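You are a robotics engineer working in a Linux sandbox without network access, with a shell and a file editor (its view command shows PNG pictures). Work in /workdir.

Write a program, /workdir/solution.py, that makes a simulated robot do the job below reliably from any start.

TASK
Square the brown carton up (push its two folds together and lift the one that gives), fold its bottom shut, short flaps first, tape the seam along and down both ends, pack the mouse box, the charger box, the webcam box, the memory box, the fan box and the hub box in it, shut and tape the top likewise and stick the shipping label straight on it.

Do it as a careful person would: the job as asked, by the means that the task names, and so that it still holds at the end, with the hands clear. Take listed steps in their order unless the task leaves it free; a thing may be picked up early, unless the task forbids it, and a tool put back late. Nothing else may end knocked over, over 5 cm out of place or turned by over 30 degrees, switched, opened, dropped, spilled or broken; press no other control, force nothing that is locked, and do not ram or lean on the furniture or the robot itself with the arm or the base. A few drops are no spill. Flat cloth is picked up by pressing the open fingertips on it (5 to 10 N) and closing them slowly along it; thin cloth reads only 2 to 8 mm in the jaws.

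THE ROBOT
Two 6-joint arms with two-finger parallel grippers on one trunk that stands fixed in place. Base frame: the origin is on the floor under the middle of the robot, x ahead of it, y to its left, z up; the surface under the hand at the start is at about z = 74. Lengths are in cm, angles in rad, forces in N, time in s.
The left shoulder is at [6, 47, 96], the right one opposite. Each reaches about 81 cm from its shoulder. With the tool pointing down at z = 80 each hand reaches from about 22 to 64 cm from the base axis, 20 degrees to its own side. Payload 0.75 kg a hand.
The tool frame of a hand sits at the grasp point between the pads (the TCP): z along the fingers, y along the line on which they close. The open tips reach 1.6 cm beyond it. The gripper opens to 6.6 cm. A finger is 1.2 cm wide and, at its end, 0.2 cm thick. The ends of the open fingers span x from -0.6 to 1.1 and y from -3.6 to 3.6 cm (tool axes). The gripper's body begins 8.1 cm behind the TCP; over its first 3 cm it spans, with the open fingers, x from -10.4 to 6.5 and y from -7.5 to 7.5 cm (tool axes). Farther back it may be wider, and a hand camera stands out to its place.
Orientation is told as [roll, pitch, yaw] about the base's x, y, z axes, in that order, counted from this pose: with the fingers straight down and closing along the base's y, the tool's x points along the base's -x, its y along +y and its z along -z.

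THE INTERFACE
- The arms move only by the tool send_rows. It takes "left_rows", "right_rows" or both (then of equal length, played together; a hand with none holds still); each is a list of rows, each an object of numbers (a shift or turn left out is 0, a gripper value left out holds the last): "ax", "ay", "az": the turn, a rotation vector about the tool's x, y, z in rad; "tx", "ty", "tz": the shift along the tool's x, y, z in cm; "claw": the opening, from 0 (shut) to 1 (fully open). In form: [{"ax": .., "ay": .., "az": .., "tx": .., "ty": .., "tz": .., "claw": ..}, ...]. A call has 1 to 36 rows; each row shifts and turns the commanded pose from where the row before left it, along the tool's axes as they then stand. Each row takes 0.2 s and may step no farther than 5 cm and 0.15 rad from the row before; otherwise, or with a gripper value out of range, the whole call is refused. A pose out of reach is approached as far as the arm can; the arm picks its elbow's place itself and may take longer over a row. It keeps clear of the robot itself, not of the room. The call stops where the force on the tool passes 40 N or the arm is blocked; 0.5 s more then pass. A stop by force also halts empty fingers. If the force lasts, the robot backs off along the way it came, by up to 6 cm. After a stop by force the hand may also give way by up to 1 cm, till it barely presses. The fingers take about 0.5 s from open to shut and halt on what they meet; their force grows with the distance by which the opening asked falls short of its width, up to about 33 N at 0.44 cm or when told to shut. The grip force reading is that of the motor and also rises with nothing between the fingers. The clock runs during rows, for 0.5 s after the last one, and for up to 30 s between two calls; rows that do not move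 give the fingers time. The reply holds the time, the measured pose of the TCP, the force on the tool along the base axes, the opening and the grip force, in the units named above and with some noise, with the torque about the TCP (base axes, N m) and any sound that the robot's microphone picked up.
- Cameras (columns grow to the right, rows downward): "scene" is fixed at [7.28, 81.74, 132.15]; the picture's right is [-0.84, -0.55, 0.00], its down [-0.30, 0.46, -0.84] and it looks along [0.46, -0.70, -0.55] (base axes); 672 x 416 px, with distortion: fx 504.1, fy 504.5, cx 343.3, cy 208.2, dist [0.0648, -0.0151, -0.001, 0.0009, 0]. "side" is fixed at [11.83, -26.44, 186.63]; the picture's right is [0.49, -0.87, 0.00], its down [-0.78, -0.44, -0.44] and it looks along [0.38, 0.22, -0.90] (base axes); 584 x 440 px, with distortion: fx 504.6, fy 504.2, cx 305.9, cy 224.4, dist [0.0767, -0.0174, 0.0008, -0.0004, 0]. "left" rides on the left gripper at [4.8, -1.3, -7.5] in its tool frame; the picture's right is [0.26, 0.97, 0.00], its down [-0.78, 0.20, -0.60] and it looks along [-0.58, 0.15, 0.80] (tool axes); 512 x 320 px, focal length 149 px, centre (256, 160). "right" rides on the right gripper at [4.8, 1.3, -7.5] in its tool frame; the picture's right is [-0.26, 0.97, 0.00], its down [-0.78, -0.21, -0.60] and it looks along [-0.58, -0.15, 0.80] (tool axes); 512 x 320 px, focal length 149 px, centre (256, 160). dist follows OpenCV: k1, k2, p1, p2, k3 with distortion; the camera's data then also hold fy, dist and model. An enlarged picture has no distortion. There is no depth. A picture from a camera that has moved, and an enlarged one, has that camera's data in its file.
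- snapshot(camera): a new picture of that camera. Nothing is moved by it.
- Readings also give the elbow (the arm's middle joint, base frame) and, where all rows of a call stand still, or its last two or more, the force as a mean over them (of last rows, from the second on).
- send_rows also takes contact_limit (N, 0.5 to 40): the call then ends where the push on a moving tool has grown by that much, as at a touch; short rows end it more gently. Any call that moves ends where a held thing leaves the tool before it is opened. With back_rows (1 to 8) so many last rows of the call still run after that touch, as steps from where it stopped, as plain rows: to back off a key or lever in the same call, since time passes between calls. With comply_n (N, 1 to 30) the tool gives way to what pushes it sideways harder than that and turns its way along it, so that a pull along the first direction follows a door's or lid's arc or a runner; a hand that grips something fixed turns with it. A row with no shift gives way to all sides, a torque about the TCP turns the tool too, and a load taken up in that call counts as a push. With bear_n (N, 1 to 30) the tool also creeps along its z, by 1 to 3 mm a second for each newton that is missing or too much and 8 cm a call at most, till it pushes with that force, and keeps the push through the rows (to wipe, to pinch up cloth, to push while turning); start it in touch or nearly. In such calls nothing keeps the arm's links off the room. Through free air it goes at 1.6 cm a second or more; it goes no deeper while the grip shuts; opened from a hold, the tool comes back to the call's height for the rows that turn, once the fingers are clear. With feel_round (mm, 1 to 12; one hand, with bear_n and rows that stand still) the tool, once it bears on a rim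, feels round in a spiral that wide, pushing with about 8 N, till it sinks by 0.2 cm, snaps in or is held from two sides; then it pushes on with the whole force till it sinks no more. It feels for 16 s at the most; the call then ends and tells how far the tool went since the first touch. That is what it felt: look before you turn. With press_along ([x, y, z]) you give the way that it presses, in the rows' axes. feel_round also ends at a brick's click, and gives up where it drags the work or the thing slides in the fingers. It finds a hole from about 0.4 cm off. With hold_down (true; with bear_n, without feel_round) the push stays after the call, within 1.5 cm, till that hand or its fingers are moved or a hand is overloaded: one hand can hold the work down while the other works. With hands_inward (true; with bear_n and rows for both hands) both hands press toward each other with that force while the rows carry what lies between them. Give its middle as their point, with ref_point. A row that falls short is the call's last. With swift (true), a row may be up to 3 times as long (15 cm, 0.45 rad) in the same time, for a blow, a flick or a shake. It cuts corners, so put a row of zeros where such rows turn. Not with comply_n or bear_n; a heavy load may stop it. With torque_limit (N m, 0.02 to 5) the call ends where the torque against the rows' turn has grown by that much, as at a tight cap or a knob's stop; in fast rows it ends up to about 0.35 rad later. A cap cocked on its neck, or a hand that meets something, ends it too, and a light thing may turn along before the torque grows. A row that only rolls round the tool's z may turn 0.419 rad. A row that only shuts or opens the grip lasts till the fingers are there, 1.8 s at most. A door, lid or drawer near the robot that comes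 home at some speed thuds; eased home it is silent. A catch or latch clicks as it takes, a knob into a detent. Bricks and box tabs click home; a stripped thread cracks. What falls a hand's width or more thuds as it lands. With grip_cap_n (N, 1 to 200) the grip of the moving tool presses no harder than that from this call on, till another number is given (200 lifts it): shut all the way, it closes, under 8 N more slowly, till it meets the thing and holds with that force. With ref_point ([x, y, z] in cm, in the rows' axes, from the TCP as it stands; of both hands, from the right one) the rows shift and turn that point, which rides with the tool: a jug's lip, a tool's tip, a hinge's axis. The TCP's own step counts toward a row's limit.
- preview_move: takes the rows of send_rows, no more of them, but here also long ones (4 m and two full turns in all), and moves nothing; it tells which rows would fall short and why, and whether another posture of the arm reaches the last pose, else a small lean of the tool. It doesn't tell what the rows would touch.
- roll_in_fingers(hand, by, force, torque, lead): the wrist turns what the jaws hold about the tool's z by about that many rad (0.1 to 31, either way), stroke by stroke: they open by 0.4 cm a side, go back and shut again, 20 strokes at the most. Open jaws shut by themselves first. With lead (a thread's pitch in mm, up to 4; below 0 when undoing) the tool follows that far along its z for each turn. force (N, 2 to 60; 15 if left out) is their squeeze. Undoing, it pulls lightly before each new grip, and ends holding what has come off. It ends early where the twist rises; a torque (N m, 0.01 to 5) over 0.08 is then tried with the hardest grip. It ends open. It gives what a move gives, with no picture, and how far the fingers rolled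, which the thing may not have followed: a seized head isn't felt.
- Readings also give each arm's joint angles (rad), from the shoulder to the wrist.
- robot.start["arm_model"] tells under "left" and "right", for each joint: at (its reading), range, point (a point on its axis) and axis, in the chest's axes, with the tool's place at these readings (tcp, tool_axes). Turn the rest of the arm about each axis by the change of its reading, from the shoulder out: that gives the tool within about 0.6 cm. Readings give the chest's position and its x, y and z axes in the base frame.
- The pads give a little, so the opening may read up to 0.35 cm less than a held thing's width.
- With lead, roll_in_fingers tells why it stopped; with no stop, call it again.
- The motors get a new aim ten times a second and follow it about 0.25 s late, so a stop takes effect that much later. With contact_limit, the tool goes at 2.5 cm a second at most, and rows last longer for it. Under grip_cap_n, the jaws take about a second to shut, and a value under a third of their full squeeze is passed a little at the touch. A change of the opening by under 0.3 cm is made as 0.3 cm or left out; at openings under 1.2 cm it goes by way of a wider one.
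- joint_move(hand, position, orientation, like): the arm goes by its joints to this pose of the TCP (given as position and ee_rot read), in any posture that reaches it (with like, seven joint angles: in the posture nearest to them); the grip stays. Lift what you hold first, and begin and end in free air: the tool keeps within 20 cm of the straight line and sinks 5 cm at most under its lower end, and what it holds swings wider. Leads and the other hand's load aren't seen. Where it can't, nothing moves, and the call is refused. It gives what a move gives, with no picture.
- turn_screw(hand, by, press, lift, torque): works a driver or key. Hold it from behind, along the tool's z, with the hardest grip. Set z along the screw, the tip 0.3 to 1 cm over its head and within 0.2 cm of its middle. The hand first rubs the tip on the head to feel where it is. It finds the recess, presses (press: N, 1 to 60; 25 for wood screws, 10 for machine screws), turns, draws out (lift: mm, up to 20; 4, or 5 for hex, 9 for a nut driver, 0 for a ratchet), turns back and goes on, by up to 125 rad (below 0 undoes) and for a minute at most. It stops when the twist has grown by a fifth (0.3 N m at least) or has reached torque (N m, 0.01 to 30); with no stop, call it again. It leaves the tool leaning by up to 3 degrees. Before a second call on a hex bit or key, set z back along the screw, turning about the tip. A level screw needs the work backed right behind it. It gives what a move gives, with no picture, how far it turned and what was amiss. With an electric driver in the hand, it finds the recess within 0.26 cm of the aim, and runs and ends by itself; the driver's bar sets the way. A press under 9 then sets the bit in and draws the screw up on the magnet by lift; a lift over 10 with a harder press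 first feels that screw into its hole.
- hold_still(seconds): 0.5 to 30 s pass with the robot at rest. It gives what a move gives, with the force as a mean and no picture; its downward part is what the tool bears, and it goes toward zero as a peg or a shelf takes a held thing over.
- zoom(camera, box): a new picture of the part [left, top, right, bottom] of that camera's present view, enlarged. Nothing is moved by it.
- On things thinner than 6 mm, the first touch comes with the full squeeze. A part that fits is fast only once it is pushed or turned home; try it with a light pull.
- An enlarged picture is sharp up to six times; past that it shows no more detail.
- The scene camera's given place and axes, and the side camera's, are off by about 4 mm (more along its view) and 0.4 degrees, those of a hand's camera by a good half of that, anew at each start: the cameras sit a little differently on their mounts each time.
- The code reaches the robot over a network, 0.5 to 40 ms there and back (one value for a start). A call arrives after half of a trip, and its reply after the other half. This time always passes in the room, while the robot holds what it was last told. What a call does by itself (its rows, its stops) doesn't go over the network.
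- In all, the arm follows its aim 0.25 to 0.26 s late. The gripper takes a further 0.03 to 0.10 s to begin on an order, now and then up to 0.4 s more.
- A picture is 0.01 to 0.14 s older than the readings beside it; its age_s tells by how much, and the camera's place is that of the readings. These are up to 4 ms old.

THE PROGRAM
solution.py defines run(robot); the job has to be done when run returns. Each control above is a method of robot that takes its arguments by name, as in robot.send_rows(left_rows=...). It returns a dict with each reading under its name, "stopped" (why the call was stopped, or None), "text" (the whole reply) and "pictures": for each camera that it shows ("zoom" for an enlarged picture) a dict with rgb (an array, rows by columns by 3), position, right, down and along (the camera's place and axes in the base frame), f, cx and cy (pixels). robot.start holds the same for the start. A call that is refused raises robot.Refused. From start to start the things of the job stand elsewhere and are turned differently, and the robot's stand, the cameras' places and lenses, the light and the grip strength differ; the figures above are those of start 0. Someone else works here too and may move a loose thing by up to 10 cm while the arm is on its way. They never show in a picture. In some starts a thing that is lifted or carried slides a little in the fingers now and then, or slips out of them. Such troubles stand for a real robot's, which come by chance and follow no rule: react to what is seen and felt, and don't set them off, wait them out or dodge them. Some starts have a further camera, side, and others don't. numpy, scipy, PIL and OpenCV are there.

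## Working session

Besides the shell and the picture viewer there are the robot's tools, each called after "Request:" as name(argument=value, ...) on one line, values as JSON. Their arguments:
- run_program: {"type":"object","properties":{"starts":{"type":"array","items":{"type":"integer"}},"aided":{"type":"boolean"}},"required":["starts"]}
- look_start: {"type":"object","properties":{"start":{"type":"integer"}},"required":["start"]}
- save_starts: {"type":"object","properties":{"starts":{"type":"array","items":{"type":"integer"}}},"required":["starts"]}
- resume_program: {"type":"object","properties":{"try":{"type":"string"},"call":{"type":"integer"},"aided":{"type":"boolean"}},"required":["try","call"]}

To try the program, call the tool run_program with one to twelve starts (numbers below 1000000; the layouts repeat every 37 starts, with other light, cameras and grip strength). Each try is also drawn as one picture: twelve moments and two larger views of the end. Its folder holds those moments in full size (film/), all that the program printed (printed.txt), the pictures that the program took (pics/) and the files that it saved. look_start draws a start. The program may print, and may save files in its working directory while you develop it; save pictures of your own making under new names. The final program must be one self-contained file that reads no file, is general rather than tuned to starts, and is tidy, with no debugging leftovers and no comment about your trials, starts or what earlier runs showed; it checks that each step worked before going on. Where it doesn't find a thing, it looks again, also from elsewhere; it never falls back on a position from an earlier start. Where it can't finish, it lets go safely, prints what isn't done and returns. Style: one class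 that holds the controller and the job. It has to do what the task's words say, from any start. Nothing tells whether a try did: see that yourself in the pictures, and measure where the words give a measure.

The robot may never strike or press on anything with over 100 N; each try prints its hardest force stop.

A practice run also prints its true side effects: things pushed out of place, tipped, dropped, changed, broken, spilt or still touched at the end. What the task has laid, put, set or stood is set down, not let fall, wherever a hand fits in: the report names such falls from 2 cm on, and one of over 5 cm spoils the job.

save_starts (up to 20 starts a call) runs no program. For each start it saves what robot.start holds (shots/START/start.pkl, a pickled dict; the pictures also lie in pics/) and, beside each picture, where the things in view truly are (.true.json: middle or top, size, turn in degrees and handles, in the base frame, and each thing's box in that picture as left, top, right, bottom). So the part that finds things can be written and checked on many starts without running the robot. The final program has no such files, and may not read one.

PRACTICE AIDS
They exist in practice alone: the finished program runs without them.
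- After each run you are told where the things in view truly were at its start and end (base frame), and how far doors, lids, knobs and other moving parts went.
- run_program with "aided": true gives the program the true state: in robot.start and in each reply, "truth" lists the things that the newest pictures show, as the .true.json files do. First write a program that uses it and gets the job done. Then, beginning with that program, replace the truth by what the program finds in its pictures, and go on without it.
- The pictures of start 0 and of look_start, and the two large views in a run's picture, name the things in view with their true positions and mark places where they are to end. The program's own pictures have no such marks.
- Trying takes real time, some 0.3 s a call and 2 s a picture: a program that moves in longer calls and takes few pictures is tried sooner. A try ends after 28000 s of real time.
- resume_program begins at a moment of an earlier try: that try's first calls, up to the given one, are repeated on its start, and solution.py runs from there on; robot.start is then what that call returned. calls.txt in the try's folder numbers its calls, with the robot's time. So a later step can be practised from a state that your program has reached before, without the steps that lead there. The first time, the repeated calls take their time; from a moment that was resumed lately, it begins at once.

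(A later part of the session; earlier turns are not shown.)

```bash
cd /workdir && ls && wc -l p/* && cat build
```

```text
__pycache__
an1.py
an1b.py
an2.py
an3.py
an4.py
an5.py
build
cal.py
cal2.py
cal3.py
camerr.py
des2.py
design.py
dev.py
dry.py
dry2.py
dryall
gg.py
grasp.py
job.py
joints.txt
kin.py
lay.py
lays.py
lg
lib0.py
ln
log.txt
m.py
mkx.py
mont.py
off.py
ortho.py
p
pic.py
pics
px
reach.py
runs
s_flap.py
s_tape.py
s_turn.py
shots
sl
sm
solution.py
st
start0
sub.py
t1.py
t2.py
t_cal.py
t_col.py
t_sur.py
t_tab.py
tail.py
tl
tm
tr.py
tr2.py
v
ver.py
x
   249 p/a_geo.py
    77 p/b_things.py
   344 p/c_see.py
   156 p/d_poses.py
   293 p/e_arms.py
   174 p/f_look.py
   799 p/g_job.py
  2092 total
#!/usr/bin/env python3
"""./build [final] [run=069_start4 from=3] [to=5] [keep=1] [stop=N] [pre=code]"""
import sys,glob,pickle,re
src=''.join(open(f).read().rstrip('\n')+'\n\n\n' for f in sorted(glob.glob('/workdir/p/[a-z]_*.py')))
src=re.sub(r'\n\n\n(    # -----)',r'\n\n\1',src).rstrip('\n')+'\n'
O={}
for a in sys.argv[1:]:
    k,_,v=a.partition('='); O[k]=int(v) if v.isdigit() else v
if 'final' not in O:
    if 'run' in O:
        O['state']='/workdir/runs/%s/s%d.pkl'%(O['run'],O['from']); print('resume',O['run'],'call',pickle.load(open(O['state'],'rb'))[1])
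    if 'tries' in O: src=re.sub(r'RETRIES = \d+','RETRIES = %d'%O['tries'],src)
    src+=open('/workdir/tail.py').read()+'OPT = %r\n'%O
compile(src,'solution.py','exec'); open('/workdir/solution.py','w').write(src)
```

```bash
cd /workdir && cat p/g_job.py | sed -n 1,420p
```

```text
    # ------------------------------------------------------------ the boxes

    def lay_out_work(self):
        """Chooses the places where the carton is opened, stood up, taped and packed, clear of the tape gun.

        If the gun lies too far left for the arm to hold it out over the carton, it is to move over a little.
        """
        gun, feeder = self.things['gun'], solids_of(self.things['feeder'])
        solids = solids_of(gun)
        edge = corners(solids)[..., 1].max()
        shift = np.clip(edge + 16, 0, min(3.8, gap_between(lattice(solids, 1), feeder) - 1)) if edge > -14.5 else 0
        self.gun_home, edge = shifted(gun.pose, -shift * ACROSS), edge - shift
        self.stand_place, self.tape_place = vec(38.3, max(0, edge + 16), 0), vec(37.6, max(-6, edge + 10), 0)
        self.packing_place = vec(37.5, np.clip(edge + 24, 6, 9.5), 0)
        for y in max(9, edge + 31) + np.arange(10):
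            self.flat_place = vec(44.3, y, TABLE), turn(UP * np.radians(-100))
            hand = hand_points(compose(self.flat_place, at_fold(-1, 28.5, .1, .55)), FULL_OPENING)
            if gap_between(hand + shift * ACROSS, solids) > 1:
                break

    def work_room(self):
        """The room that the carton and the left hand need."""
        y = self.flat_place[0][1]
        return np.array([block((0, -90, 70), (110, max(27, y + 16), 99)), block((0, 0, 77), (110, y + 19, 99)),
                         block((28, 0, 78), (44, 47, 99))])

    def room_for(self, hand, pose, opening, others, spare=.8):
        """How much room the hand has at a box, up to 1 cm; below zero if it cannot get there with reach to spare."""
        farther = shifted(pose, spare * unit(pose[0] - SHOULDER[hand]))
        if self.posture(hand, [shifted(farther, 7 * UP), farther, pose]) is None:
            return -1
        points = hand_points(pose, opening)
        return min(1, gap_between(points, np.vstack([PLATFORM, others])),
                   points[-len(BODY_POINTS):, 2].min() - TABLE - .5)

    def best_grasp(self, hand, name):
        """The cost, the pose in the box's axes and the opening of the best way to take a box."""
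        item, size, others, best = self.things[name], BOXES[name], self.solids(name), (9, None, None)
        for lean, flip in itertools.product(LEANS, range(4)):
            if awkwardness(lean) >= best[0]:
                break
            for shift in {0, -np.sign(lean[0]) * (size[flip % 2] / 2 - 1.6)}:
                way = gripping(size, flip, .5, shift, *lean)
                room = self.room_for(hand, compose(item.pose, way[0]), way[1], others) if way else -1
                cost = awkwardness(lean) + .02 * abs(shift) + 2 * (1 - room)
                if room > .1 and cost < best[0]:
                    best = cost, *way
        return best

    def packing_grasp(self, name, things):
        """The box's pose, turned so that it can be taken for packing, and how it is taken; None if it cannot."""
        plan, size, names = PACKING[name], BOXES[name], list(PACKING)
        grasp, opening = gripping(size, 2, plan.lift, plan.shift)
        others = np.vstack([solids_of(things[other]) for other in names[names.index(name) + 1:] + ['carton']])
        poses = [compose(things[name].pose, (0 * UP, turn(UP * SQUARE * flip)))
                 for flip in range(0, 4, 1 if size[0] == size[1] else 2)]
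        rooms = [self.room_for(LEFT, compose(pose, grasp), opening, others) for pose in poses]
        return (poses[np.argmax(rooms)], grasp, opening) if max(rooms) > .4 else None

    def in_the_way(self, name):
        points = lattice(solids_of(self.things[name]), 2)
        return gap_between(points, self.work_room()) < 0 or not self.packing_grasp(name, self.things)

    def free_places(self, name):
        """Poses on the table where the box is out of the way and can be taken for packing."""
        size, found = BOXES[name], []
        others = np.vstack([self.solids(name), grown(self.work_room(), -.7)])
        places = grid(vec(46, 48, TABLE + size[2] / 2), 13.5, 18, 1.5).reshape(-1, 3)
        off_wood = np.clip(places[:, 1] + 6 - self.wood_end, 0, 6) * (3 if name == 'charger' else .3)
        for yaw in np.radians(np.arange(0, 180, 30)):
            points = lattice(solids_of(thing(name, 0 * UP, yaw)), 2.5)
            gaps = distances((places[:, None] + points).reshape(-1, 3), others).min(0).reshape(len(places), -1).min(1)
            costs = np.abs(gaps - 2.8) - .04 * np.minimum(places[:, 1], 54) + off_wood
            found += [(cost, place, yaw) for cost, gap, place in zip(costs, gaps, places) if gap > 1.5]
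        settled = [other for other in BOXES if other != name and other in self.things and not self.in_the_way(other)]
        for _, place, yaw in sorted(found, key=lambda entry: entry[0]):
            things = {**self.things, name: thing(name, place, yaw)}
            if all(self.packing_grasp(other, things) for other in [name] + settled):
                yield from ((place, turn(UP * angle)) for angle in (yaw, yaw + np.pi))

    def handover_places(self, name):
        """Poses on top of the flat carton where the left hand can take over a box from the right one."""
        carton = self.things['carton'].pose
        places = [compose(carton, (vec(u, v, 1.15 + BOXES[name][2] / 2), np.eye(3)))[0] for u in range(0, 17, 2)
                  for v in (-4, 0, 4)]
        for place in sorted(places, key=lambda place: norm(place[:2] - (40, 4))):
            yield from ((place, turn(UP * yaw)) for yaw in np.radians(np.arange(0, 360, 30)))

    def take_box(self, hand, name, grasp, opening):
        frame = self.close_in(hand, name, grasp, opening, 3)
        if self.room_for(hand, compose(frame, grasp), opening, self.solids(name), 0) < -.1:
            raise RuntimeError(f'there is no room for the fingers at the {name} box')
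        self.move({hand: [grasp]}, 6, frame)
        if norm(self.lag(hand)) > 1.2:
            raise RuntimeError(f'the fingers do not get round the {name} box')
        self.grip(hand, 0)
        place, axes = compose(inverse(self.at(hand)), frame)
        across = np.abs(axes[1, :2]).argmax()
        if abs(self.width(hand) + .1 - BOXES[name][across]) > .45:
            raise RuntimeError(f'the {name} box is not in the fingers')
        aligned = turn(np.cross(axes[:, across], ACROSS * np.sign(axes[1, across]))) @ axes
        self.things[name].pose = compose(self.at(hand), (place * (1, 0, 1), aligned))
        self.hold(hand, name, 1.)
        self.move({hand: [shifted(self.aim(hand), 7 * UP)]}, 12)

    def set_box_down(self, hand):
        """Sets the held box down out of the way, or within the reach of the left hand."""
        name = self.arm[hand].held
        opening, others = min(FULL_OPENING, self.width(hand) + 1.5), self.solids(name)
        for place in self.free_places(name) if hand == LEFT else self.handover_places(name):
            pose = self.holding(hand, place)
            if self.room_for(hand, pose, opening, others) > .3:
                break
        else:
            raise RuntimeError(f'there is no free place for the {name} box')
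        self.approach(hand, [shifted(pose, 7 * UP), pose])
        self.move({hand: [shifted(pose, 2 * UP)]}, 10)
        self.settle(hand, within=.3)
        self.move({hand: [pose]}, 4)
        self.release(hand, opening)
        self.things[name].pose = place
        self.move({hand: [shifted(pose, 7 * UP)]}, 12)
        self.find(name, [hand])

    def move_box(self, names):
        """Moves the one of these boxes that is easiest to take."""
        for hand in HANDS:
            name, (_, grasp, opening) = min(((name, self.best_grasp(hand, name)) for name in names),
                                            key=lambda entry: entry[1][0])
            if grasp:
                self.park(*(other for other in HANDS if other != hand))
                self.take_box(hand, name, grasp, opening)
                return self.set_box_down(hand)
        raise RuntimeError(f'neither hand can take the {names[0]} box')

    def make_room(self):
        for _ in range(2 * len(BOXES)):
            names = [name for name in BOXES if self.in_the_way(name)]
            if not names:
                return self.slide_gun_home()
            self.move_box(names)
        raise RuntimeError('the boxes are still in the way')

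    def in_carton(self, name):
        place = compose(inverse(self.things['carton'].pose), self.things[name].pose)[0]
        return (np.abs(place) < (HALF_LENGTH, HALF_WIDTH, SHORT_HINGE - 1)).all()

    def pack(self, name):
        """Sets a box down in the carton. One that has fallen in is set down anew if the fingers can get at it."""
        plan = PACKING[name]
        self.park(RIGHT)
        if not self.packing_grasp(name, self.things):
            if self.in_carton(name) and not self.best_grasp(LEFT, name)[1]:
                del self.things[name]
                return
            self.move_box([name])
        self.things[name].pose, grasp, opening = self.packing_grasp(name, self.things)
        self.take_box(LEFT, name, grasp, opening)
        carton, planned = self.things['carton'].pose, compose(packed(name), grasp)
        height = CARRYING_HEIGHT - carton[0][2]
        over = lifted(shifted(planned, plan.aside * ACROSS), height)
        entry = vec(over[0][0] / 2, 19, height), over[1]
        self.approach(LEFT, [entry, over, planned], carton)
        carton = self.find('carton', [LEFT]).pose
        self.move({LEFT: [over]}, 15, carton)
        self.gauge(LEFT, vec(.7, .05, .7, .02, .15, .02))
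        slid = self.arm[LEFT].grasp[0] - inverse(grasp)[0]
        if norm(slid) > 1.2 or norm(turn_of(self.arm[LEFT].grasp[1] @ grasp[1])) > .2:
            raise RuntimeError(f'the {name} box has slid in the fingers')
        goal = shifted(planned, -planned[1] @ slid)
        above = shifted(goal, (5.6 if plan.aside else 4) * UP)
        self.move({LEFT: [shifted(above, plan.aside * ACROSS)]}, 10, carton)
        self.settle(LEFT, within=.15)
        self.move({LEFT: [above, goal]}, 4, carton)
        if self.lag(LEFT)[2] > 1.2:
            raise RuntimeError(f'the {name} box does not go down into the carton')
        self.release(LEFT, self.width(LEFT) + .9)
        lying = plan.place + (FLOOR + BOXES[name][2] / 2) * UP, turn(UP * heading(plan.way))
        self.things[name].pose = compose(carton, lying)
        if name == 'webcam':
            self.nudge_to_wall(goal, carton)
        self.move({LEFT: [lifted(goal, height)]}, 10, carton)
        self.check_packed(name)
        del self.things[name]
        self.move({LEFT: [entry]}, 15, carton)

    def nudge_to_wall(self, let_go, carton):
        """Pushes the box that was just let go up to the left wall, which leaves room for a long one beside it."""
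        along = (let_go[0] + TIP * let_go[1][:, 2])[0]
        over, beside, pushed = ((vec(along, across, FLOOR + height) - TIP * let_go[1][:, 2], let_go[1])
                                for across, height in ((.6, 7), (.6, 3.4), (3.1, 3.4)))
        self.move({LEFT: [shifted(let_go, 4 * UP), over]}, 10, carton)
        self.grip(LEFT, 0)
        self.settle(LEFT)
        self.move({LEFT: [beside, pushed, shifted(pushed, -ACROSS), over]}, 4, carton)

    def check_packed(self, name):
        item = self.things[name]
        views = self.look(item.pose[0], 9, [LEFT])
        if max(search(item, [view], [evidence(view, item, self.solids(name))], 2, [0])[1] for view in views) < .2:
            raise RuntimeError(f'the {name} box does not lie at its place in the carton')

    # ------------------------------------------------------------ squaring the carton up

    def touch(self, hand, frames):
        """A pose of the fingertips on the flat carton that they can keep while it slides through these poses."""
        middle, along = (0, range(-8, 3, 2)) if hand == LEFT else (22, range(20, 25, 2))
        for u, v in sorted(itertools.product(along, range(-10, 11, 2)), key=lambda at: np.hypot(at[0] - middle, at[1])):
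            for lean in 0, .1:
                pose = fingertips(vec(u, v, 1.1), mix(-UP, SIDE[hand] * AHEAD, lean), -ACROSS)
                run = [compose(frame, shifted(pose, rise * UP)) for frame in frames for rise in (5, 0)]
                if min(place[0] for place, _ in run) > min(31, frames[0][0][0]) and self.posture(hand, run) is not None:
                    return pose
        return None

    def drag_carton(self):
        """Slides the flat carton, under the fingertips, to where both hands have room at its folds."""
        for _ in range(5):
            start, end = self.things['carton'].pose, self.flat_place
            askew = norm(turn_of(start[1] @ end[1].T)) > .08
            if norm(start[0] - end[0]) < 1.5 and not askew:
                return
            between = start[0] + (end[0] - start[0]) * ACROSS, start[1]
            ways = [(HANDS, [between, end]), (HANDS, [(start[0], end[1])]),
                    ([LEFT], [between, (end[0] - 5 * AHEAD, start[1])])]
            for hands, frames in ways if askew else [([LEFT], [between, (end[0], start[1])])]:
                touches = {hand: self.touch(hand, [start] + frames) for hand in hands}
                if all(touches.values()):
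                    break
            else:
                raise RuntimeError('the flat carton is out of reach')

            def at(rise, *frames):
                return {hand: [compose(frame, shifted(pose, rise * UP)) for frame in frames]
                        for hand, pose in touches.items()}

            start = self.hover('carton', {hand: [shifted(pose, 5 * UP), pose] for hand, pose in touches.items()}, 3)
            self.move(at(1.5, start), 10)
            self.move(at(-.7, start), 3)
            self.move(at(-.7, *frames), 4)
            self.move(at(5, frames[-1]), 4)
            self.things['carton'].pose = frames[-1]
            self.find('carton', hands)
        raise RuntimeError('the flat carton does not come along')

    def break_open(self):
        """Pushes the two folds together and lifts the right one."""
        self.drag_carton()
        runs = {LEFT: [at_fold(1, -12.5, 7, .35), at_fold(1, -11, .2, .35)],
                RIGHT: [at_fold(-1, 28.5, 7, .55), at_fold(-1, 28.5, .1, .55), under_wall(75)]}
        frame = self.hover('carton', runs, FULL_OPENING)
        self.move({LEFT: [at_fold(1, -12.5, 1, .35)], RIGHT: [at_fold(-1, 28.5, 1, .55)]}, 8, frame)
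        self.settle(*HANDS)
        self.move({LEFT: [at_fold(1, -12.3, .3, .35), at_fold(1, -11.2, .35, .35)],
                   RIGHT: [at_fold(-1, 28.1, .4, .55), at_fold(-1, 26.1, .45, .55)]}, 2, frame)
        lift = [at_fold(-1, 25.2, 1.8, .55), at_fold(-1, 24.4, 3.6, .6), under_wall(18, 15.5, 2.2)]
        self.move({RIGHT: lift}, 2, frame)
        rise = (25, 15, 1.9), (35, 14.5, 1.3), (45, 14, .9), (55, 14, .6), (65, 14, .6), (78, 14, .6)
        self.move({LEFT: [at_fold(1, -11, 1 + angle / 78, max(.35, np.radians(angle - 38))) for angle, _, _ in rise],
                   RIGHT: [under_wall(*step) for step in rise]}, 4, frame)
        frame = shifted(frame, min(0, self.stand_place[1] + 11 - frame[0][1]) * ACROSS)
        self.move({LEFT: [at_fold(1, -11, 2, .7)], RIGHT: [under_wall(*rise[-1])]}, 4, frame)
        self.wait(3)
        self.move({RIGHT: [under_wall(angle, 14) for angle in (60, 45, 30, 21)]}, 5, frame)
        self.move({LEFT: [at_fold(1, -14, 5, .6), at_fold(1, -16, 14, .5)]}, 10, frame)
        self.things['carton'].pose, self.things['carton'].angles[0] = frame, np.radians(58)
        if self.find('carton', HANDS, [0]).angles[0] > np.radians(78):
            raise RuntimeError('neither fold gives')

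    def bend_past_square(self, push):
        """Pins the lying carton down, and holds its wall at this angle till the creases have set."""
        frame = self.hover('carton', {LEFT: [pinning(8, 3), pinning(0)]}, 0)
        self.move({LEFT: [pinning(4, 2), pinning(2)]}, 8, frame)
        self.settle(LEFT, within=.3)
        self.move({LEFT: [pinning(-.2)]}, 3, frame)
        angles = np.linspace(80 - np.degrees(self.things['carton'].angles[0]), push, 16)
        sweep = [under_wall(angles[0], 18)] + [under_wall(angle) for angle in angles]
        self.approach(RIGHT, sweep, frame, FULL_OPENING)
        self.move({RIGHT: sweep}, 8, frame)
        self.wait(10)
        self.move({RIGHT: [under_wall(angle) for angle in np.linspace(push, 60, 10)]}, 8, frame)
        self.move({LEFT: [pinning(2), pinning(6, 3), pinning(20, 3)],
                   RIGHT: [under_wall(55, radius) for radius in (14, 17, 22)]}, 8, frame)
        self.things['carton'].angles[0] = 0

    def square_up(self):
        if self.things['carton'].angles[0] > np.radians(78):
            self.break_open()
        push = 142.
        for _ in range(5):
            self.bend_past_square(push)
            carton = self.find('carton', [RIGHT], [0])
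            if carton.angles[0] < np.radians(2.5):
                place, axes = compose(carton.pose, lying_middle(carton.angles[0]))
                self.things['carton'] = thing('tube', place, 0, carton.angles, axes)
                return
            push += min(np.degrees(carton.angles[0]), 6)
        raise RuntimeError('the carton does not stay square')

    # ------------------------------------------------------------ folding

    def pinch(self, hand):
        """Takes the tube by the flap of its left wall."""
        side = SIDE[hand]
        frame = self.hover('carton', {hand: [pinching(side, 5.5), pinching(side)]}, 5)
        self.move({hand: [pinching(side, 3)]}, 10, frame)
        self.settle(hand)
        self.move({hand: [pinching(side)]}, 6, frame)
        self.grip(hand, 0)
        if not .1 < self.width(hand) < .6:
            raise RuntimeError('the flap is not in the fingers')
        self.hold(hand, 'carton')

    def let_go_of_flap(self, hand):
        self.release(hand, 4.6)
        self.move({hand: [compose(self.aim(hand), (-6 * UP, np.eye(3)))]}, 10)

    def carry_tube(self, hand, poses):
        self.move({hand: [compose(pose, pinching(SIDE[hand])) for pose in poses[:-1]]}, 8)
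        self.move({hand: [compose(poses[-1], pinching(SIDE[hand]))]}, 4)

    def stand_up(self):
        self.park(LEFT)
        self.pinch(RIGHT)
        place, axes = self.things['carton'].pose
        standing = self.stand_place + (TABLE + REST_HEIGHT['tube'] + .1) * UP, turn(-UP * SQUARE)
        halfway = at_height((place + standing[0]) / 2, 92), axes @ turn(-.5 * AHEAD)
        self.carry_tube(RIGHT, [(place + 4 * UP, axes), halfway, shifted(standing, 4 * UP), standing])
        self.let_go_of_flap(RIGHT)
        self.things['carton'].pose = shifted(standing, -.1 * UP)
        self.find('carton', [RIGHT], [0])

    def fold_short_flap(self, hand):
        """Bends a short flap of the tube in, so far that it stays shut, while the other hand holds the tube."""
        side, index = SIDE[hand], 2 if hand == LEFT else 1
        out = -side * AHEAD
        start = shifted(at_short_corner(side, 0, 6.8, 6.55), 1.5 * out)
        for push in 161, 165, 168:
            sweep = [at_short_corner(side, *step) for step in ((50, 6.3), (70, 5.5), (90,), (115,), (135,), (push,))]
            frame = self.things['carton'].pose
            self.approach(hand, [shifted(start, 6 * UP + 1.5 * out), start] + sweep, frame, 0)
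            self.move({hand: [start]}, 12, frame)
            self.settle(hand)
            self.move({hand: [at_short_corner(side, angle, 6.8, 6.55) for angle in (0, 25)]}, 3, frame)
            self.move({hand: sweep}, 8, frame)
            self.wait(16)
            self.move({hand: [at_short_corner(side, *step) for step in ((120,), (90,), (40,), (15, 12))]}, 10, frame)
            self.things['carton'].angles[index] = np.radians(87)
            if self.find('carton', [hand], [0, index]).angles[index] > np.radians(82):
                return
        raise RuntimeError('a short flap does not stay down')

    def fold_bottom_short_flaps(self):
        self.pinch(RIGHT)
        self.fold_short_flap(LEFT)
        self.let_go_of_flap(RIGHT)
        self.park(RIGHT)
        self.pinch(LEFT)
        self.fold_short_flap(RIGHT)
        self.park(RIGHT)
        place = self.things['carton'].pose[0]
        poses = [(place + 1.5 * UP, turn(UP * np.radians(yaw))) for yaw in (-90, -60, -30, 0)]
        end = at_height(self.tape_place, TABLE + REST_HEIGHT['tube']), poses[-1][1]
        self.carry_tube(LEFT, poses + [shifted(end, 1.5 * UP), end])
        self.let_go_of_flap(LEFT)
        self.things['carton'].pose = end
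        self.find('carton', [LEFT], [0])

    def close_long_flaps(self):
        """Folds the long flaps down from both sides; the left hand stays across the seam."""
        if self.taped_shut:
            frame = self.hover('carton', {LEFT: [behind_long_flap(1, 90, 9.2, down) for down in (-7, 2.3)]}, 0)
            return self.move({LEFT: [behind_long_flap(1, 90, 9.2, 2.3)]}, 4, frame)
        runs = {}
        for hand, side in SIDE.items():
            if self.things['carton'].angles[3:].max() < -.5:
                runs[hand] = [shifted(at_long_edge(side, -90), 3 * side * ACROSS + rise * UP) for rise in (9, 0)]
                runs[hand] += [at_long_edge(side, angle) for angle in range(-90, 1, 15)]
            else:
                runs[hand] = [shifted(folding_long_flap(side, 0), vec(0, out * side, rise))
                              for out, rise in ((4, 8), (1.5, .5))]
            runs[hand] += [folding_long_flap(side, angle) for angle in (5, 15, 30, 45, 60, 75, 90)]
        frame = self.hover('carton', runs, 0)
        self.move({hand: run[1:2] for hand, run in runs.items()}, 10, frame)
        self.settle(*HANDS)
        self.move({hand: run[2:] for hand, run in runs.items()}, 4.5, frame)
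        self.move({LEFT: [behind_long_flap(1, 90, radius, -.3) for radius in (7.2, 9.2)]}, 3, frame)
        self.move({LEFT: [behind_long_flap(1, 90, 9.2, 2.3)], RIGHT: [behind_long_flap(-1, 90, 4.5, -1)]}, 3, frame)
        self.move({RIGHT: [behind_long_flap(-1, 90, -7.5, -8)]}, 15, frame)
        self.things['carton'].angles[1:] = SQUARE
        self.check_seam()

    def check_seam(self):
        """Makes sure that the right hand sees the dark line where the long flaps meet."""
        place, axes = self.find('carton', [RIGHT], [0]).pose
        points = place + grid(LID * UP, 9.5, 4, .1)[:, ::10] @ axes.T
        for view in self.look(place + LID * UP, 16, [RIGHT], fixed=False):
            seen = in_sight(view, points.reshape(-1, 3)).reshape(points.shape[:2]).all(0)
            shades = sample(view.shades.mean(2), project(view, points))
            darkness = cv2.morphologyEx(shades, cv2.MORPH_BLACKHAT, np.ones((15, 1), 'u1')).max(0)
            if seen.any() and np.median(darkness[seen]) < .1:
                raise RuntimeError('the long flaps do not shut')

    def clamp_and_turn(self, start, end, height):
        """Takes the carton between the fingertips of both hands and tips it a quarter turn toward the robot."""
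        def both(*steps):
            return {hand: [clamping(side, *step) for step in steps] for hand, side in SIDE.items()}

        self.move(both((start, SQUARE, 2.5), (start, SQUARE, 1)))
        self.settle(*HANDS)
        self.move(both((start, SQUARE, -.6)), 3)
        self.move(both((at_height(start, height), SQUARE, -.6), (at_height(end, height), 0, -.6)), 8)
        self.move(both((end, 0, -.6)), 5)
        self.move(both((end, 0, 2)), 4)

    def turn_over(self):
        grip, crate = vec(2, 0, .7), at_height(self.packing_place, TABLE + REST_HEIGHT['crate'])
        steps = (grip + 10 * UP, SQUARE, 5), (grip, SQUARE, 0), (grip, 0, 0)
        runs = {hand: [clamping(side, *step) for step in steps] for hand, side in SIDE.items()}
        frame = self.hover('carton', runs, 5.3)
```

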